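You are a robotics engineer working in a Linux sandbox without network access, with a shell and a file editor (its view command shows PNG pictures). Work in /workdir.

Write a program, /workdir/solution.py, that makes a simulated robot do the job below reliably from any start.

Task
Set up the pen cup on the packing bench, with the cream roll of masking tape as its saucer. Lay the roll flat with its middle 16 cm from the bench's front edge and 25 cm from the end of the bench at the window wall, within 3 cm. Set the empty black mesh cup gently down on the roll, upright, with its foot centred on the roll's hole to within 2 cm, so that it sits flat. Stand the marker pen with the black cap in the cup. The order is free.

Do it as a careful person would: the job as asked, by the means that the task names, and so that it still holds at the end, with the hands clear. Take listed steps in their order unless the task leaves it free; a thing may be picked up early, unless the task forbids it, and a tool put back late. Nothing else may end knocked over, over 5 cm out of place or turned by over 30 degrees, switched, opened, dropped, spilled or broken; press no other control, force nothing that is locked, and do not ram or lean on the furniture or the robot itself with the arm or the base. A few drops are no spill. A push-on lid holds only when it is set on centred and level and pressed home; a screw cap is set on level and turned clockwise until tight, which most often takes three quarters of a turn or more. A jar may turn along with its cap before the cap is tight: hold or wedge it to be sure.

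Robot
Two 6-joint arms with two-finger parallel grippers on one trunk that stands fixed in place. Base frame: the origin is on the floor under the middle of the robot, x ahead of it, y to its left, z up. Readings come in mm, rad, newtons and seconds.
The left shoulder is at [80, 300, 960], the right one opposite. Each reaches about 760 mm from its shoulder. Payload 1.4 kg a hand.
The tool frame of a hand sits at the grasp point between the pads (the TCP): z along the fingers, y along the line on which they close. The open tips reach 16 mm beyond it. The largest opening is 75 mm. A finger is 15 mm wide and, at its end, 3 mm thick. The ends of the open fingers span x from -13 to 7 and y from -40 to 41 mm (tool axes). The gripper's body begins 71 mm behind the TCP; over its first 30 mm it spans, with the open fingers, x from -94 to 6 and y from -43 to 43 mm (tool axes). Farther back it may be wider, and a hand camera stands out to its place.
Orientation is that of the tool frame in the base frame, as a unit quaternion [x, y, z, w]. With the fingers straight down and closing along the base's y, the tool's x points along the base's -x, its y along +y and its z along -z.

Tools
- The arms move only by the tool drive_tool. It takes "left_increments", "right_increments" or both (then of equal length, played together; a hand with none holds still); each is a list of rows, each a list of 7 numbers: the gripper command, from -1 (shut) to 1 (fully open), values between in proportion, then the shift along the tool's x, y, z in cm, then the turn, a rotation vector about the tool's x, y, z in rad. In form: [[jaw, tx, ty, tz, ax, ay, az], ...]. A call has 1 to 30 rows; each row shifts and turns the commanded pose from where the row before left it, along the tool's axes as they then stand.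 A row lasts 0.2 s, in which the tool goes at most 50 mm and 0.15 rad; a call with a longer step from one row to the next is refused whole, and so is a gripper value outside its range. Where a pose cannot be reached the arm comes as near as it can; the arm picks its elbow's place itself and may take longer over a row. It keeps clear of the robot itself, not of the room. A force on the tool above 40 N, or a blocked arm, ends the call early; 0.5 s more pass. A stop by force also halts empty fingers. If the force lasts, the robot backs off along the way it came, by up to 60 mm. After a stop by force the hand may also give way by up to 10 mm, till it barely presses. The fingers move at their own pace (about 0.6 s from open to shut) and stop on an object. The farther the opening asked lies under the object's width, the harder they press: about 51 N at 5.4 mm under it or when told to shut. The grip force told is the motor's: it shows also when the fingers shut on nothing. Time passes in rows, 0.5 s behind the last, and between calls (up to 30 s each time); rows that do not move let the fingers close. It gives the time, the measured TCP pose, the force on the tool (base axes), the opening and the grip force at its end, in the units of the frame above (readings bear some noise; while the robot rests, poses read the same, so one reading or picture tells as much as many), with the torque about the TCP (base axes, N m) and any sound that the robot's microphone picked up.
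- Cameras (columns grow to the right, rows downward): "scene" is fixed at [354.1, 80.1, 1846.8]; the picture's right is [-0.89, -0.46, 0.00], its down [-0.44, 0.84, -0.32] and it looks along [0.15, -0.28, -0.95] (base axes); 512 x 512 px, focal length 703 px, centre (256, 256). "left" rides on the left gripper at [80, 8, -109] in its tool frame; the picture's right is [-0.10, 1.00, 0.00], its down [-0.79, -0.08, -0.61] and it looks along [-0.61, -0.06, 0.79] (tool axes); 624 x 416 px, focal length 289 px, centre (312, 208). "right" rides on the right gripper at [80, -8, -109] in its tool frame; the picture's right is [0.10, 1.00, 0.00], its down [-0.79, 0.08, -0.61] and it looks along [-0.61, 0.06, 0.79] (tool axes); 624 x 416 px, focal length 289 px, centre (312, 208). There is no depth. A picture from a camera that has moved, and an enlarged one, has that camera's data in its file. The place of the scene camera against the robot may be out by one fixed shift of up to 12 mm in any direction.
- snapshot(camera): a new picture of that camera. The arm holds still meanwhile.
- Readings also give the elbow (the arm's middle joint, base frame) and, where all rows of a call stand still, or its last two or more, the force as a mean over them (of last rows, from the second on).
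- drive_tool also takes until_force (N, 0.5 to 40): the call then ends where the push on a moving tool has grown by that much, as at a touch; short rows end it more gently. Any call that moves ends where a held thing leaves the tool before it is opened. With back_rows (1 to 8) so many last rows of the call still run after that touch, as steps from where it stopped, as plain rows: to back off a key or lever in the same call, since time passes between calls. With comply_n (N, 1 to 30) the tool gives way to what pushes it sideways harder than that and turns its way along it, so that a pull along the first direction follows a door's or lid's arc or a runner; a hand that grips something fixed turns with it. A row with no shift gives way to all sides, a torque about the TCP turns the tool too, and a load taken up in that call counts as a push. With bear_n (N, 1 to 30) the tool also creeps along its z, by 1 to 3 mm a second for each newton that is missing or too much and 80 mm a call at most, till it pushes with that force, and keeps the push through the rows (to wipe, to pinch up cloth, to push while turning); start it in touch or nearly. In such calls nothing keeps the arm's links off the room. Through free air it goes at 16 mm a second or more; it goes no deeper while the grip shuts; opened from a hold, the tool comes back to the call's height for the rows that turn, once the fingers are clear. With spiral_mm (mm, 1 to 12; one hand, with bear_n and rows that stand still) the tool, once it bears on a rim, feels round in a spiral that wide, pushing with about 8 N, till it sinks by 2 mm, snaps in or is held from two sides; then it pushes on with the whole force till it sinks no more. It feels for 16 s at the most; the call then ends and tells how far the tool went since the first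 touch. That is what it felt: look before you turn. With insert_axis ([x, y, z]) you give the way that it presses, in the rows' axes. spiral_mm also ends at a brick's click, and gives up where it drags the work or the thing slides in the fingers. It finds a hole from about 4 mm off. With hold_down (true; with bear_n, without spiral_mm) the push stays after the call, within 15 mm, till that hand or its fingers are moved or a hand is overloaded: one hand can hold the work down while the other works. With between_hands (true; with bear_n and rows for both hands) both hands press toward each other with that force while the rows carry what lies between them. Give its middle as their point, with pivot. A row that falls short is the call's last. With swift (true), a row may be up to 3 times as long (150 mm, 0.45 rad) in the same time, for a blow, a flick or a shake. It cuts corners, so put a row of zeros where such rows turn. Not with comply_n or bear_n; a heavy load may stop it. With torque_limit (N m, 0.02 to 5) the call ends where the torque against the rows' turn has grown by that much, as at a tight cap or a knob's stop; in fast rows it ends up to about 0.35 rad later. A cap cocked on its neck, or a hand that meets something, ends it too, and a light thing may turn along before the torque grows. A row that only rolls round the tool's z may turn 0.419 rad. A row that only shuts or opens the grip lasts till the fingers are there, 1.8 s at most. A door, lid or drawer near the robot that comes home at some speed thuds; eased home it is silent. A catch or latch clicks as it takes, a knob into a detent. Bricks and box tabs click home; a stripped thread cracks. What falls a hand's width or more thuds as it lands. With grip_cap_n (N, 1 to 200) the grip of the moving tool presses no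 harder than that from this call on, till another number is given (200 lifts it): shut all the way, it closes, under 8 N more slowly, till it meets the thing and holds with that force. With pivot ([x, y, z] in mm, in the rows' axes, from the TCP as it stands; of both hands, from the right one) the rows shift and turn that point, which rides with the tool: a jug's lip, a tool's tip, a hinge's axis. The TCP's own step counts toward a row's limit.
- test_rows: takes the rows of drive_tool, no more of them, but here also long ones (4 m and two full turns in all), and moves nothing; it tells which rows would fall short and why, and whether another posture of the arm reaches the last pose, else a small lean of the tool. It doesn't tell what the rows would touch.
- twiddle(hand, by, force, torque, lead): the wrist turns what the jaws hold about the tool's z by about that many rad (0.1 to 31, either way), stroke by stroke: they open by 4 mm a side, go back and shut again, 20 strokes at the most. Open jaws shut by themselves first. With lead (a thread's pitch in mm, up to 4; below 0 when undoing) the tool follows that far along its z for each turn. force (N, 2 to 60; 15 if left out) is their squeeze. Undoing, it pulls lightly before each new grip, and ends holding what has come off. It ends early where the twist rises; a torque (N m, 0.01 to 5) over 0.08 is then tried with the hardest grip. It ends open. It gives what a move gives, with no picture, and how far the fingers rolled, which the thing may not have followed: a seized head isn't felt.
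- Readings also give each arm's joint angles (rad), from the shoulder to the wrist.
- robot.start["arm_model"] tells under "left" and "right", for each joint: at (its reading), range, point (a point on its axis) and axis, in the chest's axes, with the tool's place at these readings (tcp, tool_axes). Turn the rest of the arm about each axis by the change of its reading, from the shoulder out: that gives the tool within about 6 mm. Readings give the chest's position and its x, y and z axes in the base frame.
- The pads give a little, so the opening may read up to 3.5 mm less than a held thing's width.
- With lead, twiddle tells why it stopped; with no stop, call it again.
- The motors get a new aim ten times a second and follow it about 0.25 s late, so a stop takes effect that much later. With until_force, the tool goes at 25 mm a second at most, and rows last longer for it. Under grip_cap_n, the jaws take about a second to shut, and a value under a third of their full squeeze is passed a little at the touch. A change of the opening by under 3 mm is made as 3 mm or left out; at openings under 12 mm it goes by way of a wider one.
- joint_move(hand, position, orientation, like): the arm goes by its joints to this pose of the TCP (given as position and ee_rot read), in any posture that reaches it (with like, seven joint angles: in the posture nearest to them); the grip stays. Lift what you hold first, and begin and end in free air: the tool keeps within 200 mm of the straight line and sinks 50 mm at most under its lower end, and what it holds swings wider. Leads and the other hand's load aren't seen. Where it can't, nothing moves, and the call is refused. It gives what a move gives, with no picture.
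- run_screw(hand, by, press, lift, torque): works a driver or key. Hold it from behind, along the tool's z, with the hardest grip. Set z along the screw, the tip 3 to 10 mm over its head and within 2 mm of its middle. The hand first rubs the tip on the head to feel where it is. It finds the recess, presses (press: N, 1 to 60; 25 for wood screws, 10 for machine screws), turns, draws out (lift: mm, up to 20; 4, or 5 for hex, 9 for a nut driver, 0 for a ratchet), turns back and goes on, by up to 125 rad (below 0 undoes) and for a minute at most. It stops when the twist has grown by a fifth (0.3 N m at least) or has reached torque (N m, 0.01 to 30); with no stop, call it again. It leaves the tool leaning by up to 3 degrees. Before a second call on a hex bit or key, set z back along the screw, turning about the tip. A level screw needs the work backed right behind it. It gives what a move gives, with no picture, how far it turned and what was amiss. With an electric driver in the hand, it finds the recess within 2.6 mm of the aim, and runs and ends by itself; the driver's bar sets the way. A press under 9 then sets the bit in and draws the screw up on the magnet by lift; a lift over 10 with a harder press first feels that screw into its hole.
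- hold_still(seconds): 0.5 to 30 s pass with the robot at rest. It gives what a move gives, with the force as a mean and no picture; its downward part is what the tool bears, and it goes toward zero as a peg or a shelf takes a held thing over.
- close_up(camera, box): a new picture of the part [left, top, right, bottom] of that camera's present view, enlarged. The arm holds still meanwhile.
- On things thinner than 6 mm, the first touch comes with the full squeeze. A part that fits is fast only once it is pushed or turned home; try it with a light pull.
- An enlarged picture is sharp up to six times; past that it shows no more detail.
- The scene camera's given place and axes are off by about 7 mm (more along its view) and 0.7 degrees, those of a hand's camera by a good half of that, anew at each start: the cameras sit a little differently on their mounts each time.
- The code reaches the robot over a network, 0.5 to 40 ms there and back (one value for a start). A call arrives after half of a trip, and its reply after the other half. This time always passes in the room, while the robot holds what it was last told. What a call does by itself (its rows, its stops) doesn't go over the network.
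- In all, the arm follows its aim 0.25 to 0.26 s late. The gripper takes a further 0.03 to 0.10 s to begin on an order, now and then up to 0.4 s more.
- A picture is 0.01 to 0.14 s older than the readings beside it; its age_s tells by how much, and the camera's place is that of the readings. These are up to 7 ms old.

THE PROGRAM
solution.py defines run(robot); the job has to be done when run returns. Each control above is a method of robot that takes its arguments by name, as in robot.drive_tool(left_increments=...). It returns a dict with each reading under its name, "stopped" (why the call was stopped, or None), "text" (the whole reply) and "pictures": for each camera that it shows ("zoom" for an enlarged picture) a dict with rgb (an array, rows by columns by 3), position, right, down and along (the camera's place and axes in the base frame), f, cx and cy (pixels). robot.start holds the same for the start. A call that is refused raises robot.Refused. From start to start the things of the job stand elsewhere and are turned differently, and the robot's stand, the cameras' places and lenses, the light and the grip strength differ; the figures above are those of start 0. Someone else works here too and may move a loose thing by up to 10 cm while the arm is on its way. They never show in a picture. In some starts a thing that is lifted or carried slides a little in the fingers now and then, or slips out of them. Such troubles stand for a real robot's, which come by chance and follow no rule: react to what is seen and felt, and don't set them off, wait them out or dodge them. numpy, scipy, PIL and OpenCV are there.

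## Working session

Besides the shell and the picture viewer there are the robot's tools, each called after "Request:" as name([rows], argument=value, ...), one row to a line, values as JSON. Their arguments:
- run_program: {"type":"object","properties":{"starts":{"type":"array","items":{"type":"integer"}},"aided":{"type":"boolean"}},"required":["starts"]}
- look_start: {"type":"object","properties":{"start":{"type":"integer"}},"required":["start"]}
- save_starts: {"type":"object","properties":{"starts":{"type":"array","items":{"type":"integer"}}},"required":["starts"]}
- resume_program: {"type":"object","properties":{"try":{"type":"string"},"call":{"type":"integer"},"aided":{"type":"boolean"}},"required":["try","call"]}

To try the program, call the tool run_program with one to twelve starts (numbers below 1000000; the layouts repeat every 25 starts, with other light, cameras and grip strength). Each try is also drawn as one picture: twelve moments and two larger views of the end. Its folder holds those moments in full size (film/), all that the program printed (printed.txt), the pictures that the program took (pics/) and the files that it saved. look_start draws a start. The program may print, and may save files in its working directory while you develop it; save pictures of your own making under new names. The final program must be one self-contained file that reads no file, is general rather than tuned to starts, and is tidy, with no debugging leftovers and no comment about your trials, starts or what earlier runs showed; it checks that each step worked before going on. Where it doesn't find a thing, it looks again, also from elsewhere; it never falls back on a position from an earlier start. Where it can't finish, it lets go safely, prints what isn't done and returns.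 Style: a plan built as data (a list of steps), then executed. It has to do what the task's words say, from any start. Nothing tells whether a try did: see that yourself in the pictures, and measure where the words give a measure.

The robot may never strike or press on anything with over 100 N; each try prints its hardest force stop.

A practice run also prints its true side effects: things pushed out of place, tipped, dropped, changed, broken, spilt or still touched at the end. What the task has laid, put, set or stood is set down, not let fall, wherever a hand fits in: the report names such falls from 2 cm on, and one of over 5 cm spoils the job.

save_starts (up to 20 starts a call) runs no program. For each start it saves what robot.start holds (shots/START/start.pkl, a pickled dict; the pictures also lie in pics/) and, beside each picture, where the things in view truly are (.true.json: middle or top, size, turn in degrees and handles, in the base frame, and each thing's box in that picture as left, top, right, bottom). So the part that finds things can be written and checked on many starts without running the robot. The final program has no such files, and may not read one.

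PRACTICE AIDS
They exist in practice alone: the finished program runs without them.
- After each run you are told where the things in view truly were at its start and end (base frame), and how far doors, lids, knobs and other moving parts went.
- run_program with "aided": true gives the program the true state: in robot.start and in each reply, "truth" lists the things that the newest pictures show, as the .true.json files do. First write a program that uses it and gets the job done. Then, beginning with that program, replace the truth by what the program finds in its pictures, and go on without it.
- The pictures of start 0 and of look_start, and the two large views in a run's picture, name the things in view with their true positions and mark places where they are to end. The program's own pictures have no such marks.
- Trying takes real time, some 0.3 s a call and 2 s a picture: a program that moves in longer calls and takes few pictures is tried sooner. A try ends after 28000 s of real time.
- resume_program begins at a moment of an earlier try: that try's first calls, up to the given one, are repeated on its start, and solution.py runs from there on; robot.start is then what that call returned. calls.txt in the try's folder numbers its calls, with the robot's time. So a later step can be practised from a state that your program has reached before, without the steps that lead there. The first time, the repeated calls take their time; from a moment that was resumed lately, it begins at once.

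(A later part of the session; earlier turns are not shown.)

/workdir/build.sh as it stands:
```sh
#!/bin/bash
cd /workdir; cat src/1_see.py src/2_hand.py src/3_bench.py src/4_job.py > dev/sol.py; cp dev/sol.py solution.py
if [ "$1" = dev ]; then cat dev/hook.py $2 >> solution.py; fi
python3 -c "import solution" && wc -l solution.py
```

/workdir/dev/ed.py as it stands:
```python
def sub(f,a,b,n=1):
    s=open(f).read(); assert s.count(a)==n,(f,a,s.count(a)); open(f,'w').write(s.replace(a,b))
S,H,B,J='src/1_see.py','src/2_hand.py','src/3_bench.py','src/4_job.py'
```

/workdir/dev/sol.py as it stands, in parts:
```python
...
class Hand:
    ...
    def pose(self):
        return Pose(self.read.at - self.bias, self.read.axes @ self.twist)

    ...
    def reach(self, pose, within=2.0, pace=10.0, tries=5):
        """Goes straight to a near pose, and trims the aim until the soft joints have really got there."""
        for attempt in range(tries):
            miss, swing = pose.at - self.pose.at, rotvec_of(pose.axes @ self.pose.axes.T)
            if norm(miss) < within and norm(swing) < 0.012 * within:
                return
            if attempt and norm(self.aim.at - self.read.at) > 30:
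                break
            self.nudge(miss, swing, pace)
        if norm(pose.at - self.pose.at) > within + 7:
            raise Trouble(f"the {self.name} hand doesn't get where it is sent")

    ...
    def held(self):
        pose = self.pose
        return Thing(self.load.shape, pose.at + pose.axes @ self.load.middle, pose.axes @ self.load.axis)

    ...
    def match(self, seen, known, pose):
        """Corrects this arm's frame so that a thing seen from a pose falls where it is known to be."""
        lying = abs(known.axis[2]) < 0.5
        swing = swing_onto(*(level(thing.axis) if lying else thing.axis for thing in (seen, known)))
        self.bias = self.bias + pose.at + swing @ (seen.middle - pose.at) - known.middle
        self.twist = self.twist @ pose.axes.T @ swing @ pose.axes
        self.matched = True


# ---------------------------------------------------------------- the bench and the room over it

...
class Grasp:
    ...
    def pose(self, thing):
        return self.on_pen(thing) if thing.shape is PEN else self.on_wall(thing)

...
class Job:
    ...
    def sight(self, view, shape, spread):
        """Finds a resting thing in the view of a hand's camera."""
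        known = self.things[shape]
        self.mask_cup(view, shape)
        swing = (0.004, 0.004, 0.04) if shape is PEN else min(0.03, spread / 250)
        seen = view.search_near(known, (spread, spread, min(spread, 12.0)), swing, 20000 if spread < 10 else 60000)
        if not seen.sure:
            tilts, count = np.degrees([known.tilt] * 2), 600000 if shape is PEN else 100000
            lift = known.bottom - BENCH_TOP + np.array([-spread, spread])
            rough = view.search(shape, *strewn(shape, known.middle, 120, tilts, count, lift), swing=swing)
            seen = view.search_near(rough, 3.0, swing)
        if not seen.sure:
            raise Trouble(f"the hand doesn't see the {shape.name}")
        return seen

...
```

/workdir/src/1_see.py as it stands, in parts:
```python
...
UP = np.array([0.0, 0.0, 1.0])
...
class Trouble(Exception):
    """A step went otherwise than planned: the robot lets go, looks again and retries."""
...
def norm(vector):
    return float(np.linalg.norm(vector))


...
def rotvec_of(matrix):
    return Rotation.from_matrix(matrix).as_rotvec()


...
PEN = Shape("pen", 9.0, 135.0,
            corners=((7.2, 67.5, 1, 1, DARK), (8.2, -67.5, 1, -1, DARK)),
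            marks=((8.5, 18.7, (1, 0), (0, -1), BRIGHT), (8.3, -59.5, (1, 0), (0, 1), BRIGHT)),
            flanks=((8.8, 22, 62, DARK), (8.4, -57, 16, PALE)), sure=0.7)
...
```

```bash
cd /workdir && sed -n 320,620p src/4_job.py
```

```text
            if shape not in self.recheck(self.things):
                raise Trouble(f"the {shape.name} is not to be seen")
            if self.things[shape] is not thing:
                return False
        hand.match(seen, thing, pose)
        if hand.parked:
            self.go_to_see(hand, thing, grasp, 26)
        return True

    def approach(self, shape, placing_for, to_stand):
        """Brings a hand over a thing, by sight. Tells the hand, the pose for the grasp and the one over it."""
        for _ in range(4):
            hand, grasp = self.choose(shape, placing_for, self.hands, to_stand)
            if hand is None:
                raise Trouble(f"no hand can take the {shape.name} where it is")
            self.park(self.left if hand is self.right else self.right)
            self.attempt = hand, grasp.pose(self.things[shape])
            hand.set_jaw(OPENING[shape])
            if not self.first_sight(hand, shape, grasp):
                continue
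            thing, grasp = self.things[shape], self.choose(shape, placing_for, (hand,), to_stand)[1]
            if grasp is None:
                continue
            pose = grasp.pose(thing)
            self.attempt = hand, pose
            over = pose.moved(grasp.hover(thing))
            self.travel(hand, over, 12, 16.0)
            hand.reach(over, 4.0)
            if self.home_in(hand, shape, 4.0, 14):
                return hand, pose, over
        raise Trouble(f"the {shape.name} doesn't stay put")

    def take(self, shape, placing_for, to_stand=False):
        hand, pose, over = self.approach(shape, placing_for, to_stand)
        thing = self.things[shape]
        if shape is not PEN and thing.tilt > 0.1:
            hand.way_out = unit(over.at - pose.at)
            for at in np.linspace(over.at, pose.at, 6):
                hand.reach(Pose(at, pose.axes), 2.5)
        elif hand.sink(pose.moved(10 * UP), 0.0) > 6:
            raise Trouble(f"the fingers met something over the {shape.name}")
        if not self.home_in(hand, shape, 2.5, 9):
            raise Trouble(f"the {shape.name} is not between the fingers")
        miss = level(pose.at - hand.pose.at)
        if norm(miss) > 4:
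            hand.reach(Pose(hand.pose.at + miss, pose.axes), 3.0, tries=2)
        if hand.sink(pose, 4.0 if shape is PEN else 0.0) > 6:
            raise Trouble(f"the fingers met something over the {shape.name}")
        hand.set_jaw(0.0)
        low, high = WIDTH[shape]
        if not low < hand.opening < high:
            raise Trouble(f"the fingers missed the {shape.name}")
        hand.hold(thing)
        self.attempt, hand.way_out = None, UP
        was_up = hand.pose.axes.T @ UP
        hand.origin = thing, hand.load, was_up, hand.bias, hand.twist
        hand.reach(hand.pose.moved(24 * UP - 4 * hand.outward(pose.at)), 5.0, 6.0)
        self.check_load(hand)
        return hand, was_up

    def carry(self, hand, placing):
        """Brings the load low over its place. The cup has to pass the roll even if it slides in the fingers."""
        height = 40 if hand.load.shape is CUP else 30
        pose, cost = placing.best(self.bench, hand, hand.load.shape)
        if not np.isfinite(cost):
            raise Trouble(f"the {hand.load.shape.name} can't be put down as it is held")
        for margin in (20, 12, 6, 3):
            over = self.raised(hand, pose.moved(height * UP), margin)
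            if self.bench.slack(hand, over) > 4:
                break
        self.travel(hand, over, height, 16.0)
        hand.reach(over, 4.0)

    def lower(self, hand, placing):
        """Lowers the load until its place bears it."""
        shape = hand.load.shape
        pose, _ = placing.best(self.bench, hand, shape, near=hand.pose)
        hand.reach(Pose(level(pose.at) + max(hand.pose.at[2], pose.at[2] + 16) * UP, pose.axes), 2.0)
        if hand.sink(pose.moved(-1.5 * UP), 11.0 if shape is PEN else 5.5) > 14:
            raise Trouble(f"the {shape.name} met something on its way down")

    def release(self, hand):
        """Opens the fingers and draws them off what they held."""
        thing = hand.held
        self.things[thing.shape], hand.load = thing, None
        if thing.shape is PEN and abs(thing.axis[2]) > 0.7:
            hand.set_jaw(46.0)
            hand.reach(hand.pose.moved(32 * UP - 12 * hand.pose.heading), 6.0, 6.0)
            hand.reach(hand.pose.moved(10 * UP - 60 * hand.pose.heading), 8.0)
        else:
            hand.set_jaw(hand.opening + 15)
            hand.reach(hand.pose.moved(HOVER * UP), 6.0, 6.0)

    def shift(self, shape, spot_of, pointing=None):
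        """Takes a thing and puts it down flat at the spot that spot_of tells."""
        def placing_for(load, up):
            return flat_on(spot_of(), pointing)(load, up)

        hand, was_up = self.take(shape, placing_for)
        others = set(self.things) - self.bench.riders(shape)
        self.recheck(others)
        for _ in range(3):
            spot = spot_of()
            self.carry(hand, placing_for(hand.load, was_up))
            self.check_load(hand)
            self.recheck(others)
            if norm(spot_of() - spot) < 15:
                self.lower(hand, placing_for(hand.load, was_up))
                self.release(hand)
                return
        raise Trouble(f"the place for the {shape.name} doesn't stay put")

    def give_up_load(self, hand):
        """Puts what the hand holds back where it came from, or else down where it is. What has swung too far in
        the fingers to be put flat is put as it was taken, so that the bench swings it back."""
        thing, as_taken, was_up, hand.bias, hand.twist = hand.origin
        placing_for = flat_on(thing.stand, thing.axis)
        placing = placing_for(hand.load, was_up)
        if not np.isfinite(placing.best(self.bench, hand, thing.shape)[1]):
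            placing = placing_for(as_taken, was_up)
        try:
            self.carry(hand, placing)
            self.lower(hand, placing)
        except Trouble:
            if hand.opening >= WIDTH[hand.load.shape][0]:
                hand.sink(hand.pose.moved((BENCH_TOP - hand.held.bottom) * UP), 4.0)
        self.release(hand)

    def make_safe(self):
        """After trouble: notes a grasp that has failed, puts down what is held, and draws the fingers clear."""
        if self.attempt:
            (hand, pose), self.attempt = self.attempt, None
            hand.failed.append(pose)
        for hand in (hand for hand in self.hands if not hand.parked):
            try:
                if hand.load and hand.opening >= WIDTH[hand.load.shape][0]:
                    self.give_up_load(hand)
                else:
                    if hand.load:
                        self.things[hand.load.shape], hand.load = hand.held, None
                    hand.set_jaw(max(hand.opening, 30.0))
                    hand.reach(hand.pose.moved(HOVER * hand.way_out), 8.0, 6.0)
            except Trouble as trouble:
                hand.load = None
                print(trouble)
            hand.matched, hand.way_out = False, UP

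    # -- the steps

    def roll_spot(self):
        blocking = self.in_the_way()
        if blocking:
            raise Trouble(f"the {blocking[0].name} is in the roll's way")
        return self.bench.goal

    def in_the_way(self):
        return [shape for shape in (PEN, CUP) if self.bench.gap(self.bench.goal, self.things[shape]) < ROLL.radius + 4]

    def free_place(self, shape):
        """The cup or the pen on a free place near an arm, where it can be put and is easy to take again; or None."""
        def bother(rest):
            base = min((hand.base for hand in self.hands), key=lambda base: norm(base - rest.middle))
            way = level(rest.middle - base)
            return max(norm(way), 400) + 0.2 * norm(rest.middle - now) + 60 * unit(way) @ rest.axis

        now = self.things[shape].middle
        axes = (self.bench.ways[1], -self.bench.ways[1]) if shape is PEN else (UP,)
        rests = [Thing(shape, self.bench.spot(back, along) + half_height(shape, axis) * UP, axis)
                 for back in range(35, 300, 35) for along in range(65, 480, 35) for axis in axes]
        for rest in sorted((rest for rest in rests if self.bench.has_room(rest, 35)), key=bother)[:24]:
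            if norm(rest.middle - now) > 25 and self.can_take(shape, flat_on(rest.stand, rest.axis)):
                return rest
        return None

    def pen_is_free_without_cup(self):
        cup = self.things.pop(CUP)
        rest = self.free_place(PEN)
        self.things[CUP] = cup
        return rest is not None

    def set_aside(self, shape):
        """Puts the cup or the pen on a free place. The cup has to give way first to a pen that lies behind it."""
        rest = self.free_place(shape)
        if rest is None and shape is PEN and self.pen_is_free_without_cup():
            self.set_aside(CUP)
            self.survey()
            rest = self.free_place(PEN)
        if rest is None:
            raise Trouble(f"the {shape.name} can't be put aside")
        self.shift(shape, lambda: rest.stand, rest.axis)

    def roll_lies(self):
        roll = self.things[ROLL]
        return roll.tilt < 0.07 and norm(level(roll.middle - self.bench.goal)) < 18

    def lay_roll(self):
        roll = self.things[ROLL]
        covering = [shape for shape in (PEN, CUP) if self.bench.gap(roll.middle, self.things[shape]) < ROLL.radius - 8]
        blocking = [shape for shape in covering + self.in_the_way() if shape is CUP or not self.bench.pen_stands]
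        if blocking:
            self.set_aside(blocking[0])
        else:
            self.shift(ROLL, self.roll_spot)

    def cup_sits(self):
        offset = self.things[CUP].foot - self.things[ROLL].along(ROLL.length / 2)
        if self.things[CUP].tilt > 0.06:
            return False
        return norm(offset) < 19.5 if self.bench.pen_stands else norm(offset) < 15 and offset @ self.bench.ways[0] > 3

    def cup_spot(self):
        if not self.roll_lies():
            raise Trouble("the roll is no longer at its place")
        return self.things[ROLL].along(ROLL.length / 2) + CUP_OFFSET * self.bench.ways[0]

    def set_cup(self):
        if not self.bench.pen_stands and self.bench.gap(self.things[ROLL].middle, self.things[PEN]) < CUP.radius + 4:
            self.set_aside(PEN)
        else:
            self.shift(CUP, self.cup_spot)

    def into_cup(self, load, was_up=None):
        cup = self.things[CUP]
        return into(cup, unit(level(cup.middle - self.things[ROLL].middle)))(load, was_up)

    def bring_over_cup(self, hand):
        """Brings the held pen over the cup's mouth; False if it has slid in the fingers on the way."""
        was = hand.load
        pose, cost = self.into_cup(was).best(self.bench, hand, PEN)
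        if not np.isfinite(cost):
            raise Trouble("the pen can't be stood up as it is held")
        # The wrist sags anew when it is raised, so the cup is measured from near that posture, with room to spare.
        dip = max(0.0, angle_between(pose.axes[:, 2], -UP) - np.radians(56)) * np.cross(UP, pose.heading)
        before = self.raised(hand, Pose(pose.at + 12 * UP - 100 * pose.heading, turn(dip) @ pose.axes), 40)
        self.travel(hand, before, 40, 14.0)
        stripes = self.check_load(hand).stripes(hand.held)
        if angle_between(was.axis, hand.load.axis) > 0.17:
            return False
        if not self.home_in(hand, CUP, 12.0, 30):
            raise Trouble("the cup is no longer on the roll")
        placing = self.into_cup(hand.load)
        over = placing.best(self.bench, hand, PEN, near=hand.pose)[0].moved(placing.lift * UP)
        for at, within in ((level(hand.pose.at) + over.at[2] * UP, 5.0), (over.at, 3.0)):
            hand.reach(Pose(at, over.axes), within, 15.0)
            # Against the wall the barrel's outline is too faint to fit, but a shift of its stripes still shows.
            if hand.look().stripes(hand.held) @ stripes < 0.7:
                return False
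        return True

    def stand_pen(self):
        if not self.can_take(PEN, self.into_cup, to_stand=True):
            self.set_aside(PEN)
            return
        hand, _ = self.take(PEN, self.into_cup, to_stand=True)
        self.recheck({CUP})
        for _ in range(5):
            if self.bring_over_cup(hand):
                self.lower(hand, self.into_cup(hand.load))
                self.release(hand)
                return
            print("the pen has slid in the fingers")
        raise Trouble("the pen doesn't stay put in the fingers")


@dataclass
class Step:
    name: str
    done: Callable[[], bool]
    do: Callable[[], None]
    tries: int = 7


def run(robot):
    job = Job(robot)
    plan = [
        Step("lay the roll at its place", job.roll_lies, job.lay_roll),
        Step("set the cup on the roll", job.cup_sits, job.set_cup),
        Step("stand the pen in the cup", lambda: job.bench.pen_stands, job.stand_pen),
    ]
    left, blind = plan, 0
    while blind < 3:
        try:
            job.survey()
            left, blind = [step for step in plan if not step.done()], 0
            if not left or left[0].tries == 0:
                break
            left[0].tries -= 1
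            print(left[0].name)
            left[0].do()
        except (Trouble, robot.Refused) as trouble:
            print(trouble)
            blind += 1
            job.make_safe()
    for step in left:
        print("not done:", step.name)
    if not left:
        print("all done")
```

```bash
cd /workdir && cp -r src src_039 && python3 - <<'EOF'
import sys; sys.path.insert(0,'dev')
from ed import *
sub(J, '''        if not seen.sure:
            raise Trouble(f"the hand doesn't see how it holds the {shape.name}")
        if shape is PEN:
''', '''        if not seen.sure and shape is PEN and hand.held.tilt > 1.2:
            return view  # A level pen may point at the camera; then the opening alone tells that it is there.
        if not seen.sure:
            raise Trouble(f"the hand doesn't see how it holds the {shape.name}")
        if shape is PEN:
''')
sub(H, "if attempt and norm(self.aim.at - self.read.at) > 30:", "if attempt and norm(self.aim.at - self.read.at - 8 * UP) > 36:")
sub(H, '''        self.bias = self.bias + pose.at + swing @ (seen.middle - pose.at) - known.middle
        self.twist = self.twist @ pose.axes.T @ swing @ pose.axes
        self.matched = True
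''', '''        bias = self.bias + pose.at + swing @ (seen.middle - pose.at) - known.middle
        twist = self.twist @ pose.axes.T @ swing @ pose.axes
        if norm(bias) > 44 or norm(rotvec_of(twist)) > 0.19:
            raise Trouble(f"the {self.name} hand's camera and its readings disagree on the {known.shape.name}")
        self.bias, self.twist, self.matched = bias, twist, True
''')
EOF
sed -n 1,140p src/1_see.py
```

```text
"""Lays the tape roll at its place on the bench, sets the mesh cup on it and stands the marker in the cup.

Things are found by fitting their outlines to the pictures. All places are kept as the scene camera sees
them; each hand learns from its own camera how its readings differ from that. Lengths are in mm.
"""
import copy
from dataclasses import dataclass
from itertools import product
from typing import Callable

import cv2
import numpy as np
from scipy.spatial.transform import Rotation, Slerp

FROM_FRONT, FROM_END = 160.0, 250.0
BENCH_TOP, SLAB = 850.0, 28.0
UP = np.array([0.0, 0.0, 1.0])
DARK, BRIGHT, PALE, MESH = range(4)
RANDOM = np.random.default_rng(0)


class Trouble(Exception):
    """A step went otherwise than planned: the robot lets go, looks again and retries."""


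def unit(vector):
    vector = np.asarray(vector, float)
    return vector / np.maximum(np.linalg.norm(vector, axis=-1, keepdims=True), 1e-9)


def level(vector):
    return np.asarray(vector, float) * [1, 1, 0]


def norm(vector):
    return float(np.linalg.norm(vector))


def turn(rotvec):
    return Rotation.from_rotvec(rotvec).as_matrix()


def rotvec_of(matrix):
    return Rotation.from_matrix(matrix).as_rotvec()


def angle_between(a, b):
    return float(np.arctan2(norm(np.cross(a, b)), np.dot(a, b)))


def swing_onto(a, b):
    """The least turn that takes direction a to direction b."""
    return turn(unit(np.cross(a, b)) * angle_between(a, b))


# ---------------------------------------------------------------- the things and how they are seen

@dataclass(frozen=True)
class Shape:
    """A solid of revolution; heights count along its axis from its middle, and each edge names the cue that
    is high on its inner side."""
    name: str
    radius: float
    length: float
    corners: tuple  # radius, height, outer (1) or inner (-1) wall, upper (1) or lower (-1) face, cue
    marks: tuple    # radius, height, the face's normal, the way to the inner side (both radial, axial), cue
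    flanks: tuple   # radius, from height, to height, cue
    sure: float     # share of the outline that has to match
    bands: tuple = ()  # inner and outer radius, from and to height, of black parts against which no edge shows


ROLL = Shape("roll", 56.0, 25.0,
             corners=((56, 12.5, 1, 1, PALE), (56, -12.5, 1, -1, PALE)),
             marks=((40.7, 12.5, (0, 1), (1, 0), BRIGHT),),
             flanks=((56, -11, 11, PALE),), sure=0.55)
CUP = Shape("cup", 40.0, 98.0,
            corners=((40.8, 49, 1, 1, DARK), (40.8, 42.9, 1, -1, DARK), (37.8, 49, -1, 1, DARK),
                     (37.8, 42.7, -1, -1, DARK), (39.6, -49, 1, -1, DARK), (41, -39.5, 1, 1, DARK)),
            marks=(),
            flanks=((39.4, -36, 39, MESH), (40.8, 44.5, 47.5, MESH)), sure=0.55,
            bands=((37.8, 40.8, 42.9, 49), (0, 40.1, -49, -39.5)))
PEN = Shape("pen", 9.0, 135.0,
            corners=((7.2, 67.5, 1, 1, DARK), (8.2, -67.5, 1, -1, DARK)),
            marks=((8.5, 18.7, (1, 0), (0, -1), BRIGHT), (8.3, -59.5, (1, 0), (0, 1), BRIGHT)),
            flanks=((8.8, 22, 62, DARK), (8.4, -57, 16, PALE)), sure=0.7)


@dataclass
class Thing:
    """A shape at a place. The cup's axis points to its mouth, the pen's to its cap."""
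    shape: Shape
    middle: np.ndarray
    axis: np.ndarray
    quality: float = 0.0
    share: float = 0.0

    def along(self, height):
        return self.middle + height * self.axis

    @property
    def foot(self):
        return self.along(-np.sign(self.axis[2]) * self.shape.length / 2)

    @property
    def tilt(self):
        return angle_between(self.axis, UP)

    @property
    def top(self):
        return self.middle[2] + half_height(self.shape, self.axis)

    @property
    def bottom(self):
        return self.middle[2] - half_height(self.shape, self.axis)

    @property
    def stand(self):
        """The point under its middle on what bears it."""
        return level(self.middle) + self.bottom * UP

    @property
    def sure(self):
        return self.quality >= self.shape.sure

    @property
    def askew(self):
        return angle_between(self.axis, self.levelled().axis)

    def levelled(self):
        """The thing standing plumb or lying level, whichever is nearer."""
        stands = self.shape is not PEN and abs(self.axis[2]) > 0.7
        return Thing(self.shape, self.middle, np.sign(self.axis[2]) * UP if stands else unit(level(self.axis)))

    def apart(self, other, distance):
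        return norm(level(self.middle - other.middle)) > distance or angle_between(self.axis, other.axis) > 0.17

    def skin(self):
        """Points on the circles round its ends and its middle."""
        first = unit(np.cross(self.axis, [0.3, 0.5, 0.1]))
        ring = turn(np.outer(np.arange(12) * np.pi / 6, self.axis)) @ first * self.shape.radius
```

```bash
cd /workdir && cat src/3_bench.py; cat dev/hook.py; cat dev/beh.py
```

```text
# ---------------------------------------------------------------- the bench and the room over it

CELL, CLUTTER_HEIGHT, WALL_GAP = 5.0, 75.0, 120.0
SCALE_CORNER, SCALE_HEIGHT = np.array([180.0, 510.0]), 95.0  # the parcel scale, which the camera may not show


def find_corner(view):
    """The front corner of the bench at the window wall, and the directions (back, along) away from it."""
    wood = ((view.warm > -0.17) & (view.light > -0.7)).astype(np.uint8)
    wood = cv2.morphologyEx(wood, cv2.MORPH_OPEN, np.ones((5, 5), np.uint8))
    contours = cv2.findContours(wood, cv2.RETR_EXTERNAL, cv2.CHAIN_APPROX_NONE)[0]
    if not contours:
        return None
    pixels = max(contours, key=cv2.contourArea)[:, 0].astype(float)
    pixels = pixels[view.shows(pixels)]
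    points = view.on_plane(pixels, BENCH_TOP)
    points = points[np.linalg.norm(points - view.eye, axis=1) < 1800]
    if len(points) < 100:
        return None
    best = None
    for yaw in np.radians(np.arange(-20, 20.1, 0.2)):
        ways = turn(yaw * UP)[:, :2].T
        depth = points @ ways.T
        edges = np.percentile(depth, 2, axis=0)
        on_edge = np.abs(depth - edges - 1) < 2.5
        if best is None or on_edge.sum() > best[0].sum():
            best = on_edge, depth, ways
    on_edge, depth, ways = best
    corner = BENCH_TOP * UP
    for k, way in enumerate(ways):
        if on_edge[:, k].sum() < 25 or np.ptp(depth[on_edge[:, k], 1 - k]) < 70:
            return None
        edge = np.median(depth[on_edge[:, k], k]) - 0.5 / view.scale(points.mean(0))
        # From outside an edge, the wood ends at the lower side of the slab.
        outside = max(0.0, edge - view.eye @ way)
        corner = corner + way * (edge + outside * SLAB / (view.eye[2] - BENCH_TOP))
    return corner, ways


class Bench:
    """The bench's corner, the things of the job, and a map of whatever else stands about."""

    def __init__(self, corner, ways):
        self.corner, self.ways = corner, ways
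        self.goal = self.spot(FROM_FRONT, FROM_END)
        self.things, self.pen_stands = {}, False
        cells = np.stack(np.meshgrid(np.arange(130), np.arange(150), indexing="ij"), -1)
        self.cells = corner + (cells + 0.5) * CELL @ ways
        self.free = np.full(self.cells.shape[:2], 1000.0)
        self.bare = np.zeros(self.cells.shape[:2])

    def spot(self, back, along):
        return self.corner + np.array([back, along]) @ self.ways

    def local(self, points):
        return (points - self.corner) @ self.ways.T

    def riders(self, shape):
        """The things that go along with this one."""
        return {CUP, PEN} if shape is CUP and self.pen_stands else {shape}

    def map_clutter(self, view):
        """Marks what is neither wood, nor flat white paper, nor a thing of the job."""
        seen = view.shows(view.project(self.cells))
        for thing in self.things.values():
            view.hide(thing.skin(), 4)
        pixels = view.project(self.cells)
        warm, light = view.warm[view.index(pixels)], view.light[view.index(pixels)]
        other = view.shows(pixels) & ((warm < -0.3) | (light < -0.6))
        paper = cv2.dilate((other & (light > 0.3)).astype(np.uint8), np.ones((3, 3), np.uint8)) > 0
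        standing = cv2.morphologyEx((other & ~paper).astype(np.uint8), cv2.MORPH_OPEN, np.ones((3, 3), np.uint8))
        self.free = cv2.distanceTransform(1 - standing, cv2.DIST_L2, 5) * CELL
        bare = np.pad((seen & ~paper & (standing == 0)).astype(np.uint8), 1)
        self.bare = cv2.distanceTransform(bare, cv2.DIST_L2, 5)[1:-1, 1:-1] * CELL

    @staticmethod
    def gap(points, thing):
        """The level distance of points from a thing."""
        half = level(thing.axis) * thing.shape.length / 2
        offset = level(points - thing.middle)
        share = np.clip(offset @ half / max(half @ half, 1e-6), -1, 1)
        return np.linalg.norm(offset - share[..., None] * half, axis=-1) - thing.shape.radius

    def lack(self, points, margin, without=(), floor=None):
        """How much higher each set of points would have to be to clear everything by the margin; floor is
        the margin over the bare bench where it is another."""
        local = self.local(points)
        need = np.where(local.min(-1) > -margin, BENCH_TOP + (margin if floor is None else floor), 0.0)
        cell = np.clip((local / CELL).astype(int), 0, np.array(self.free.shape) - 1)
        crowded = (self.free[cell[..., 0], cell[..., 1]] < margin) & (local.min(-1) > 0)
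        need = np.where(crowded, BENCH_TOP + CLUTTER_HEIGHT + margin, need)
        for shape, thing in self.things.items():
            if shape not in without:
                need = np.where(self.gap(points, thing) < margin, np.maximum(need, thing.top + margin), need)
        return (need - points[..., 2]).max(-1)

    def lack_of(self, hand, pose, margin):
        """The same for a hand with its load."""
        points = np.concatenate([*hand.hull(), *([hand.load.skin()] if hand.load else [])])
        return self.lack(pose.carry(points), margin, self.riders(hand.load.shape) if hand.load else ())

    def crowding(self, points, without=(), floor=None):
        """A cost for each set of points that grows as it comes close to something; infinite if it touches."""
        return sum(np.where(self.lack(points, margin, without, floor) > 0, cost, 0.0)
                   for margin, cost in ((3, np.inf), (8, 25), (14, 10), (22, 4)))

    def slack(self, hand, pose):
        """How far poses keep from the arm's limits, from the other arm, from the window wall and from the scale."""
        off_wall = self.local(pose.carry(hand.hull()[1]))[..., 1].min(-1) + WALL_GAP
        wrist = pose.at + pose.axes @ WRIST
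        beside = np.linalg.norm(np.maximum(SCALE_CORNER - self.local(wrist), 0), axis=-1)
        off_scale = np.hypot(beside, np.maximum(wrist[..., 2] - BENCH_TOP - SCALE_HEIGHT, 0)) - WRIST_RADIUS
        return np.min([hand.slack(pose), off_wall, off_scale], 0)

    def strain(self, hand, pose, lift):
        """A cost for each pose that the arm has to reach, also lifted: infinite if it can't, high if it hardly can."""
        slack = np.minimum(self.slack(hand, pose), self.slack(hand, pose.moved(lift)) + 2)
        askew = 1 - np.sum(pose.heading * hand.outward(pose.at), -1)
        return np.where(slack < 4.5, np.inf, 1.5 * np.maximum(0, 16 - slack) + 6 * np.maximum(0, 8 - slack) + 4 * askew)

    def has_room(self, thing, room):
        """Whether a thing would rest on bare bench, this far from the others and from the roll's place."""
        points = thing.skin()
        cell = np.clip((self.local(points) / CELL).astype(int), 0, np.array(self.bare.shape) - 1)
        others = [other for other in self.things.values() if other.shape not in self.riders(thing.shape)]
        others.append(Thing(ROLL, self.goal, UP))
        return self.bare[tuple(cell.T)].min() > 18 and all(self.gap(points, other).min() > room for other in others)

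    def route(self, hand, end, margin):
        """A path to a pose that keeps the hand and its load clear and in reach, and the load low and well over
        the bench where it can; None if there is none."""
        start, share = hand.aimed, np.linspace(0, 1, 25)
        out = hand.outward((start.at + end.at) / 2)
        aside = np.cross(UP, out)
        bends = [a * out + b * aside + c * UP for a in (0, -60, -120, 60) for b in (0, -80, 80) for c in (0, -30)]
        turns = [turning([start.axes, end.axes], share ** timing) for timing in (1.0, 0.5, 2.0)]
        turns.append(turning([start.axes, tilted(out, 0.6), end.axes], share))
        least, best = min(2.0, self.slack(hand, start) - 0.1), (np.inf, None)
        for bend in bends:
            places = start.at + np.outer(share, end.at - start.at) + np.outer(np.sin(np.pi * share), bend)
            run = np.r_[0, np.cumsum(np.linalg.norm(np.diff(level(places), axis=0), axis=1) + 2)]
            for rank, axes in enumerate(turns):
                lack = np.maximum(self.lack_of(hand, Pose(places, axes), margin), 0)
                lift = (lack - 1.2 * np.abs(run[:, None] - run)).max(1)
                path = Pose(places + np.outer(lift, UP), axes)
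                slack = self.slack(hand, path).min()
                cost = run[-1] + 4 * lift.max() + 60 * lift[[0, -1]].any() + 5 * max(0, 8 - slack) + 15 * rank
                if hand.load:
                    cost += 12 * np.maximum(0, 60 - self.local(path.carry(hand.load.middle[None]))).sum(-1).mean()
                if slack > least and cost < best[0]:
                    best = cost, Pose(np.array([*path.at, end.at]), np.array([*axes, end.axes]))
        return best[1]


# ---------------------------------------------------------------- ways to take a thing and to put it down

@dataclass
class Grasp:
    """A way to hold a thing, from which the tool's pose follows for any place of the thing."""
    tilt: float     # of the fingers from the thing's axis (roll, cup) or from straight down (pen)
    turn: float     # about the thing's axis
    side: int       # which wall, or towards which end of the pen the camera stands
    offset: float = 0.0  # of the grip on the pen from its middle

    def pose(self, thing):
        return self.on_pen(thing) if thing.shape is PEN else self.on_wall(thing)

    def depth(self, shape):
        """How far the finger tips dip under the thing's top. A low finger follows a curved wall only a short way."""
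        return 19.0 if shape is not CUP else float(np.clip(26 / np.tan(self.tilt), 6.5, 18))

    def hover(self, thing):
        """The way from the grasp to a pose clear over it."""
        return (self.depth(thing.shape) + 17) * (UP if thing.shape is PEN else thing.axis)

    def on_wall(self, thing):
        """One finger inside and one outside, with the part that dips in centred on the wall's tangent."""
        wall, depth = 46.5 if thing.shape is ROLL else 38.0, self.depth(thing.shape)
        ahead = turn(self.turn * thing.axis) @ swing_onto(UP, thing.axis)[:, 0]
        across = np.cross(thing.axis, ahead)
        sin, cos = np.sin(self.tilt), np.cos(self.tilt)
        fingers = sin * ahead - cos * thing.axis
        back = -depth * sin / cos
        front = 12 * cos + (depth - 12 * sin) * np.tan(np.radians(42) - self.tilt)
        corner = thing.along(thing.shape.length / 2 - depth) + self.side * wall * across - (back + front) / 2 * ahead
        axes = np.c_[np.cross(across, fingers), across, fingers]
        return Pose(corner - axes @ FINGER_TIP[0], axes)

    def on_pen(self, thing):
        """Across the barrel, with the finger tips just over the bench."""
        way = self.side * thing.axis
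        across = unit(np.cross(-UP, way))
        frame = turn(self.turn * way) @ np.c_[way, across, np.cross(way, across)]
        depth = PEN.radius - 3.0 - PEN_OPENING / 2 * abs(np.sin(self.turn)) * 0.8
        lowest = 16 * np.cos(self.tilt) + 6 * abs(np.sin(self.tilt))
        at = thing.middle - (self.offset + 9 * np.sin(self.tilt)) * way + (depth - lowest) * frame[:, 2]
        return Pose(at, frame @ turn([0, self.tilt, 0]))


PEN_OPENING, PEN_GRIP = 36.0, 48.0
OPENING = {ROLL: 50.0, CUP: 40.0, PEN: PEN_OPENING}
WIDTH = {ROLL: (13.0, 26.0), CUP: (1.2, 14.0), PEN: (11.0, 22.0)}
HOVER = 36.0
# The cup's foot is hardly wider than the roll's hole. It stands firm when it is a little off the middle, so that
# one side bears well, and when the pen leans to that side.
CUP_OFFSET, CUP_FLOOR, PEN_OFFSET, PEN_LEAN = 5.0, 5.0, -4.0, np.radians(12)


def grasps(shape, to_stand):
    """All ways to hold a thing, each with a cost. A pen that is to stand is held at an end, cap away if it can be."""
    if shape is PEN:
        if to_stand:
            return [(Grasp(np.radians(tilt), np.radians(roll), side, PEN_GRIP),
                     1.6 * abs(roll) + 0.3 * abs(tilt - 8) + 1.2 * max(0, -tilt) + 35 * (side < 0))
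                    for tilt in range(-14, 31, 4) for roll in range(-16, 17, 4) for side in (1, -1)]
        return [(Grasp(np.radians(tilt), np.radians(roll), side, offset),
                 1.6 * abs(roll) + 0.3 * abs(tilt) + 0.2 * abs(offset))
                for tilt in range(-48, 41, 8) for roll in range(-24, 25, 6) for side in (1, -1)
                for offset in (0, 45, -45)]
    best, steepest = (30, 50) if shape is ROLL else (38, 80)
    return [(Grasp(np.radians(tilt), np.radians(heading), side), 0.8 * abs(tilt - best) + (side < 0))
            for tilt in range(14, steepest + 1, 2) for heading in range(0, 360, 10) for side in (1, -1)]


@dataclass
class Placing:
    """How a held thing is to end after coming down from so much higher: its point anchor at the spot, its
    direction up pointing towards, and, if it matters, one more of its directions roughly along another. The
    thing's own point and directions are given in the tool's frame."""
    anchor: np.ndarray
    up: np.ndarray
    spot: np.ndarray
    towards: np.ndarray
    lift: float
    along: tuple = ()

    def best(self, bench, hand, shape, near=None):
        """The cheapest pose of the tool for it, or the one turned least from a near pose, and its cost."""
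        axes = turn(np.outer(np.radians(np.arange(0, 360, 5)), self.towards)) @ swing_onto(self.up, self.towards)
        if near is not None:
            axes = (swing_onto(near.axes @ self.up, self.towards) @ near.axes)[None]
        elif self.along:
            axes = axes[axes @ self.along[0] @ self.along[1] > 0.96]
        poses = Pose(self.spot - axes @ self.anchor, axes)
        cost = bench.strain(hand, poses, self.lift * UP)
        if near is None and np.isfinite(cost).any():
            handled = {PEN, CUP} if shape is PEN else bench.riders(shape)
            cost = cost + bench.crowding(poses.carry(hand.hull(OPENING[shape])[1]), handled)
        return poses[cost.argmin()], cost.min()


def flat_on(spot, pointing=None):
    """Makes the placing that stands a held roll or cup on a spot, or lays a held pen there, pointing so."""
    def placing(load, was_up):
        if load.shape is PEN:
            up = unit(was_up - (was_up @ load.axis) * load.axis)
            return Placing(load.middle - PEN.radius * up, up, spot, UP, HOVER, (load.axis, unit(level(pointing))))
        return Placing(load.along(-load.shape.length / 2), load.axis, spot, UP, HOVER + 8)
    return placing


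def into(cup, way):
    """Makes the placing that stands a held pen near the middle of the cup's floor, leaning in a level direction."""
    def placing(load, _):
        down = np.sign(load.axis @ load.middle) * load.axis
        return Placing(load.middle + PEN.length / 2 * down, -down, cup.foot + CUP_FLOOR * UP + PEN_OFFSET * way,
                       np.cos(PEN_LEAN) * UP + np.sin(PEN_LEAN) * way, CUP.length + 26)
    return placing



# ======== development hook ========
import pickle as _pk, time as _tm, traceback as _tb
import builtins as _bi
_LOG=[]
def print(*a):
    m=' '.join(str(x) for x in a); _LOG.append(m)
    if not m.startswith(('   ','lay the','set the','stand the')): _bi.print(m)
np.set_printoptions(precision=1,suppress=True,linewidth=220)
_T={}; _LOOKS=[]; _S={'t':0,'n':0,'npic':0,'job':None}
_NAME={'roll':'masking tape','cup':'pen pot','pen':'marker pen'}
def _tr():
    return ' '.join(f"{k}{[int(x) for x in _T[n]['centre']]}t{_T[n]['tilt']}" for k,n in _NAME.items() if n in _T)
class _Proxy:
    def __init__(s,r): s._r=r; s.start=r.start; s.Refused=r.Refused; s._up(r.start)
    def _up(s,rep):
        for t in rep.get('truth',[]) or []:
            o=_T.get(t['name']); _T[t['name']]=t; j=_S['job']
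            if o and j and t['name'] in _NAME.values() and norm(np.subtract(o['centre'],t['centre']))>8 and not any(h.load and _NAME[h.load.shape.name]==t['name'] for h in j.hands) and _S.get('rel')!=t['name']:
                print(f"   ** TRUE MOVE {t['name']} {o['centre']} yaw {o['yaw']} -> {t['centre']} yaw {t['yaw']} call {_S['n']} tag {_S.get('tag')}")
            if _S.get('rel')==t['name']: _S['rel']=None
        _S['t']=rep.get('t',_S['t'])
    def __getattr__(s,n):
        f=getattr(s._r,n)
        def g(**k):
            rep=f(**k); _S['rep']=rep; s._up(rep); _S['n']+=1
            if rep.get('stopped') or 'sound' in rep.get('text','').lower() or 'short' in rep.get('text',''): print('   !! call',_S['n'],rep.get('stopped'),[l for l in rep['text'].split('\n') if not l.startswith(('left_','right_','chest','t:')) and 'allow a turn' not in l])
            return rep
        return g
_vi=View.__init__
def _vinit(s,picture,wood=None):
    _vi(s,picture,wood); s._png=cv2.imencode('.png',picture['rgb'])[1]; s._pic={k:v for k,v in picture.items() if k!='rgb'}; s._id=_S['npic']; _S['npic']+=1; s._fits=[]; _S['view']=s
    _LOOKS.append(dict(png=s._png,pic=s._pic,wood=wood,fits=s._fits,truth={k:dict(_T[n]) for k,n in _NAME.items() if n in _T},call=_S['n'],tag=_S.get('tag')))
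View.__init__=_vinit
def _rec(v,fit,guess=None):
    v._fits.append(dict(eye=v.eye,axes=v.axes,hidden=cv2.imencode('.png',v.hidden)[1],shape=fit.shape.name,middle=fit.middle,axis=fit.axis,q=fit.quality,share=fit.share,guess=None if guess is None else (guess.middle,guess.axis),tag=_S.get('tag')))
_se=View.search
def _search(s,shape,*a,**k):
    _S['in']=True; f=_se(s,shape,*a,**k); _S['in']=False; _rec(s,f,_S.pop('guess',None))
    print(f"      v{s._id} search {shape.name} {f.middle} {f.axis.round(2).tolist()} q{f.quality:.2f} s{f.share:.2f}"); return f
View.search=_search
_sn=View.search_near
def _near(s,g,*a,**k): _S['guess']=g; return _sn(s,g,*a,**k)
View.search_near=_near
_rf=View.refine
def _refine(s,g,*a,**k):
    f=_rf(s,g,*a,**k)
    if not _S.get('in'): _rec(s,f,g); print(f"      v{s._id} refine {f.shape.name} d{f.middle-g.middle} q{f.quality:.2f} s{f.share:.2f}")
    return f
View.refine=_refine
def _wrap(cls,name,after):
    f=getattr(cls,name)
    def g(s,*a,**k):
        old=_S.get('tag')
        if cls is Job: _S['tag']=name
        try: r=f(s,*a,**k)
        finally: _S['tag']=old
        m=after(s,r,*a,**k)
        if m: print(f"   [{_S['n']} t{_S['t']:.0f}] {name}: {m}")
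        return r
    setattr(cls,name,g)
_deg=lambda R:np.degrees(rotvec_of(R))
def _err(t):
    n=_NAME[t.shape.name]
    return t.middle-_T[n]['centre']-_S.get('off',0) if n in _T else None
def _sv(s,r):
    if _NAME['roll'] in _T: _S['off']=level(s.things[ROLL].middle-_T[_NAME['roll']]['centre'])
    m=f"corner {s.bench.corner[:2]} {np.degrees(np.arctan2(s.bench.ways[0][1],s.bench.ways[0][0])):.1f} dz {s.scene_shift[2]:.1f} "+' '.join(f"{t.shape.name} {s.bench.local(t.middle)} z{t.middle[2]:.0f} t{np.degrees(t.tilt):.0f}" for t in s.things.values())+f" stands {s.bench.pen_stands} TRUE {_tr()}"
    return m
_wrap(Job,'survey',_sv)
_wrap(Hand,'match',lambda s,r,seen,known,pose:f"{s.name} {seen.shape.name} d{seen.middle-known.middle} {np.degrees(angle_between(seen.axis,known.axis)):.1f}deg bias {s.bias} twist {_deg(s.twist)} mounts {len(s.mounts)}")
_wrap(Hand,'sink',lambda s,r,pose,*a:f"miss {s.pose.at-pose.at} {_deg(s.pose.axes@pose.axes.T)} lag {s.read.at-s.aim.at} F {s.bearing}")
_wrap(Hand,'reach',lambda s,r,pose,*a,**k:f"miss {s.pose.at-pose.at} {_deg(s.pose.axes@pose.axes.T)} lag {s.read.at-s.aim.at}" if norm(s.pose.at-pose.at)>(a[0] if a else 2) else None)
_wrap(Hand,'set_jaw',lambda s,r,o:f"{o:.0f} -> {s.opening}" if o==0 else None)
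_wrap(Job,'choose',lambda s,r,*a:None if r[0] is None else f"{r[0].name} tilt {np.degrees(r[1].tilt):.0f} turn {np.degrees(r[1].turn):.0f} side {r[1].side}")
_wrap(Job,'check_load',lambda s,r,h,*a:f"{h.load.middle} {h.load.axis.round(3).tolist()} tilt {np.degrees(h.held.tilt):.1f} err {_err(h.held)} open {h.opening} TRUE {_tr()}")
_ji=Job.__init__
def _jinit(s,r): _ji(s,r); _S['job']=s
Job.__init__=_jinit
_jr=Job.release
def _rel(s,h):
    _S['rel']=n=_NAME[h.load.shape.name]; a=_T[n]['centre'] if n in _T else None; _jr(s,h)
    if a: print('   release',n,'fell',np.subtract(_T[n]['centre'],a))
Job.release=_rel
_wrap(Job,'recheck',lambda s,r,sh:'saw '+' '.join(x.name for x in r))
for _n in ('sight','release','make_safe'): _wrap(Job,_n,lambda *a:None)
_PL=[]
_pl=Hand.play
def _play(s,rows):
    try: _pl(s,rows)
    finally: _PL.append(dict(n=_S['n'],t=_S['t'],hand=s.name,aim=s.aim.at.copy(),aimR=s.aim.axes.copy(),read=s.read.at.copy(),readR=s.read.axes.copy(),pose=s.pose.at.copy(),force=_S['rep'].get(s.name+'_wrist_force'),q=_S['rep'].get(s.name+'_joint angles'),open=s.opening,rows=len(rows),sink=_S.get('sink'),load=s.load and s.load.shape.name,truth={k:(_T[n]['centre'],_T[n]['tilt']) for k,n in _NAME.items() if n in _T}))
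Hand.play=_play
_sk=Hand.sink
def _sink(s,pose,*a,**k):
    _S['sink']=(_S['n'],pose.at.copy())
    try: return _sk(s,pose,*a,**k)
    finally: _S['sink']=None
Hand.sink=_sink
_run=run
def run(robot):
    t0=_tm.process_time()
    try: _run(_Proxy(robot))
    except Exception: _tb.print_exc(); print(_tb.format_exc()); print('CRASH')
    print('cpu',round(_tm.process_time()-t0,1),'calls',_S['n'],'pics',_S['npic'])
    open('log.txt','w').write('\n'.join(_LOG)+'\n')
    _pk.dump(_LOOKS,open('looks.pkl','wb')); _pk.dump(_PL,open('plays.pkl','wb'))
_tv=Job.travel
def _travel(s,h,end,margin,*a):
    try: _tv(s,h,end,margin,*a)
    except Trouble as e:
        if 'clear way' in str(e): print(f"   NOWAY from {h.aimed.at} sl {h.slack(h.aimed):.1f} to {end.at} z {end.axes[:,2].round(2).tolist()} sl {h.slack(end):.1f} lack {s.bench.lack_of(h,end,3):.0f} load {h.load and h.load.shape.name} tag {_S.get('tag')}")
        raise
Job.travel=_travel


_sc=Job.set_cup
def _set_cup(s):
    if _S.get('put'): return _sc(s)
    rng=np.random.default_rng(int(abs(s.things[CUP].middle[0]*1000)))
    for _ in range(300):
        y=rng.uniform(0,2*np.pi); a=np.array([np.cos(y),np.sin(y),0])
        spot=s.bench.goal+np.r_[rng.uniform(45,115),rng.uniform(-90,110),0]; t=Thing(PEN,spot+9*UP,a)
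        if min(s.bench.gap(t.along(np.linspace(-67,67,12)[:,None]),s.things[o]).min() for o in (ROLL,CUP))<22: continue
        if s.can_take(PEN,flat_on(spot,a)): break
    _bi.print('HARNESS lays pen at',s.bench.local(spot).round(),'yaw',round(np.degrees(y)))
    s.shift(PEN,lambda:spot,a); _S['put']=True
Job.set_cup=_set_cup
```

```bash
cd /workdir && ./build.sh && awk 'length>120' solution.py | wc -l && time python3 dev/fake.py 0 7 2>&1 | tail -8; ./build.sh dev dev/beh.py
```

```text
1571 solution.py
0
ok  10 1 cup->[335.3 132.9] ('r', 2, 16, -1) 4 []
ok  10 3 roll->[158.   83.5] ('r', 2, 12, -1) 4 []
BAD 7 4 cup->[396.3 242.8] None 17 [('no hand can take the cup where it is', 7)]
ok  10 4 cup->[193.9  77.6] ('r', 2, 12, -1) 4 []
ok  21 4 cup->[354.9 152.7] ('l', 2, -8, 1) 6 [('there is no clear way for the right hand', 1)]
ok  1 5 pen->[ 74.7 364.5] ('r', -2, 8, -1) 4 []
ok  10 6 roll->[144.3  73.5] ('r', 6, 12, -1) 4 []
bad 1
1699 solution.py
real	3m4.600s
user	6m3.234s
sys	0m1.245s
```

Request:
run_program(starts=[53,61,66], aided=true)

```text
start 53: the program ran to its end; ended at 259 s after 233 calls; force stops 0; side effects: none; picture: runs/040_start53/film.png
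truly, at the start (base frame, mm): masking tape middle [517.0, -199.0, 862.0], turned -42.0 degrees; pen pot middle [705.0, -50.0, 899.0], turned -156.0 degrees; marker pen middle [434.0, 21.0, 859.0], turned 104.0 degrees; pick-up card middle [530.0, 130.0, 850.0], turned -86.0 degrees; rubber stamp middle [690.0, 150.0, 889.0], turned -82.0 degrees; top drawer middle [611.0, 30.0, 641.0], slid to 0.0 (shut 0.0, open 328.0); parcel scale middle [805.0, 400.0, 1060.0], turned -90.0 degrees
truly, at the end (base frame, mm): masking tape middle [554.0, -48.0, 862.0], turned -30.0 degrees; pen pot middle [562.0, -48.0, 924.0], turned -154.0 degrees; marker pen middle [581.0, -47.0, 945.0], turned -164.0 degrees; parcel scale tare button middle [606.0, 340.0, 914.0], slid to -0.0 (shut 0.0, open 2.0); pick-up card middle [530.0, 130.0, 850.0], turned -86.0 degrees
truly, parts that move: top drawer slides from 0 (shut) to 328 (open) mm: 0 at the start, 0 to 0 on the way, 0 at the end; parcel scale tare button slides from 0 (shut) to 2 (open) mm: -0 at the start, -0 to -0 on the way, -0 at the end; ink pad lid turns from 0 (shut) to 170 (open) degrees: 170 at the start, 170 to 170 on the way, 170 at the end; second drawer slides from 0 (shut) to 328 (open) mm: 0 at the start, 0 to 0 on the way, 0 at the end
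HARNESS lays pen at [242. 338.] yaw 99
all done
cpu 30.3 calls 233 pics 76

start 61: the program ran to its end; ended at 438 s after 395 calls; force stops 0; side effects: none; picture: runs/040_start61/film.png
truly, at the start (base frame, mm): masking tape middle [499.0, -211.0, 862.0], turned 12.0 degrees; pen pot middle [684.0, -85.0, 899.0], turned 152.0 degrees; marker pen middle [387.0, -82.0, 859.0], turned 99.0 degrees; pick-up card middle [480.0, 130.0, 850.0], turned -86.0 degrees; rubber stamp middle [640.0, 150.0, 889.0], turned -82.0 degrees; parcel scale middle [755.0, 400.0, 1060.0], turned -90.0 degrees; top drawer middle [561.0, 30.0, 641.0], slid to 0.0 (shut 0.0, open 328.0); tape dispenser middle [800.0, -180.0, 886.0], turned 0.0 degrees
truly, at the end (base frame, mm): masking tape middle [504.0, -50.0, 862.0], turned 26.0 degrees; pen pot middle [514.0, -54.0, 924.0], turned 155.0 degrees; marker pen middle [531.0, -59.0, 944.0], turned 145.0 degrees; pick-up card middle [480.0, 130.0, 850.0], turned -86.0 degrees
truly, parts that move: top drawer slides from 0 (shut) to 328 (open) mm: 0 at the start, 0 to 0 on the way, 0 at the end; parcel scale tare button slides from 0 (shut) to 2 (open) mm: -0 at the start, -0 to -0 on the way, -0 at the end; second drawer slides from 0 (shut) to 328 (open) mm: 0 at the start, 0 to 0 on the way, 0 at the end; ink pad lid turns from 0 (shut) to 170 (open) degrees: 170 at the start, 170 to 170 on the way, 170 at the end
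HARNESS lays pen at [272. 330.] yaw 10
the pen has been moved by 77 mm
the pen has been moved by 21 mm
the right hand was stopped: stopped in row 5 (right hand): the held thing left the tool; the commanded pose is now the measured one
HARNESS lays pen at [242. 332.] yaw 323
the pen met something on its way down
HARNESS lays pen at [244. 354.] yaw 14
the pen met something on its way down
HARNESS lays pen at [246. 343.] yaw 7
the left hand was stopped: stopped in row 5 (left hand): the held thing left the tool; the commanded pose is now the measured one
all done
cpu 43.0 calls 395 pics 120

start 66: the program ran to its end; ended at 473 s after 428 calls; force stops 0; side effects: none; picture: runs/040_start66/film.png
truly, at the start (base frame, mm): masking tape middle [481.0, -273.0, 862.0], turned 7.0 degrees; pen pot middle [681.0, -138.0, 899.0], turned -11.0 degrees; marker pen middle [380.0, -95.0, 859.0], turned 106.0 degrees; pick-up card middle [480.0, 80.0, 850.0], turned -86.0 degrees; rubber stamp middle [640.0, 100.0, 889.0], turned -82.0 degrees; parcel scale middle [755.0, 350.0, 1060.0], turned -90.0 degrees; top drawer middle [561.0, -20.0, 641.0], slid to 0.0 (shut 0.0, open 328.0); tape dispenser middle [800.0, -230.0, 886.0], turned 0.0 degrees
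truly, at the end (base frame, mm): masking tape middle [508.0, -103.0, 862.0], turned 28.0 degrees; pen pot middle [516.0, -106.0, 924.0], turned 8.0 degrees; marker pen middle [532.0, -112.0, 945.0], turned 169.0 degrees; pick-up card middle [480.0, 80.0, 850.0], turned -86.0 degrees
truly, parts that move: top drawer slides from 0 (shut) to 328 (open) mm: 0 at the start, 0 to 0 on the way, 0 at the end; ink pad lid turns from 0 (shut) to 170 (open) degrees: 170 at the start, 170 to 170 on the way, 170 at the end; parcel scale tare button slides from 0 (shut) to 2 (open) mm: -0 at the start, -0 to -0 on the way, -0 at the end; second drawer slides from 0 (shut) to 328 (open) mm: 0 at the start, 0 to 0 on the way, 0 at the end
HARNESS lays pen at [254. 274.] yaw 103
the fingers met something over the pen
no hand can take the pen where it is
all done
cpu 54.0 calls 428 pics 136
```

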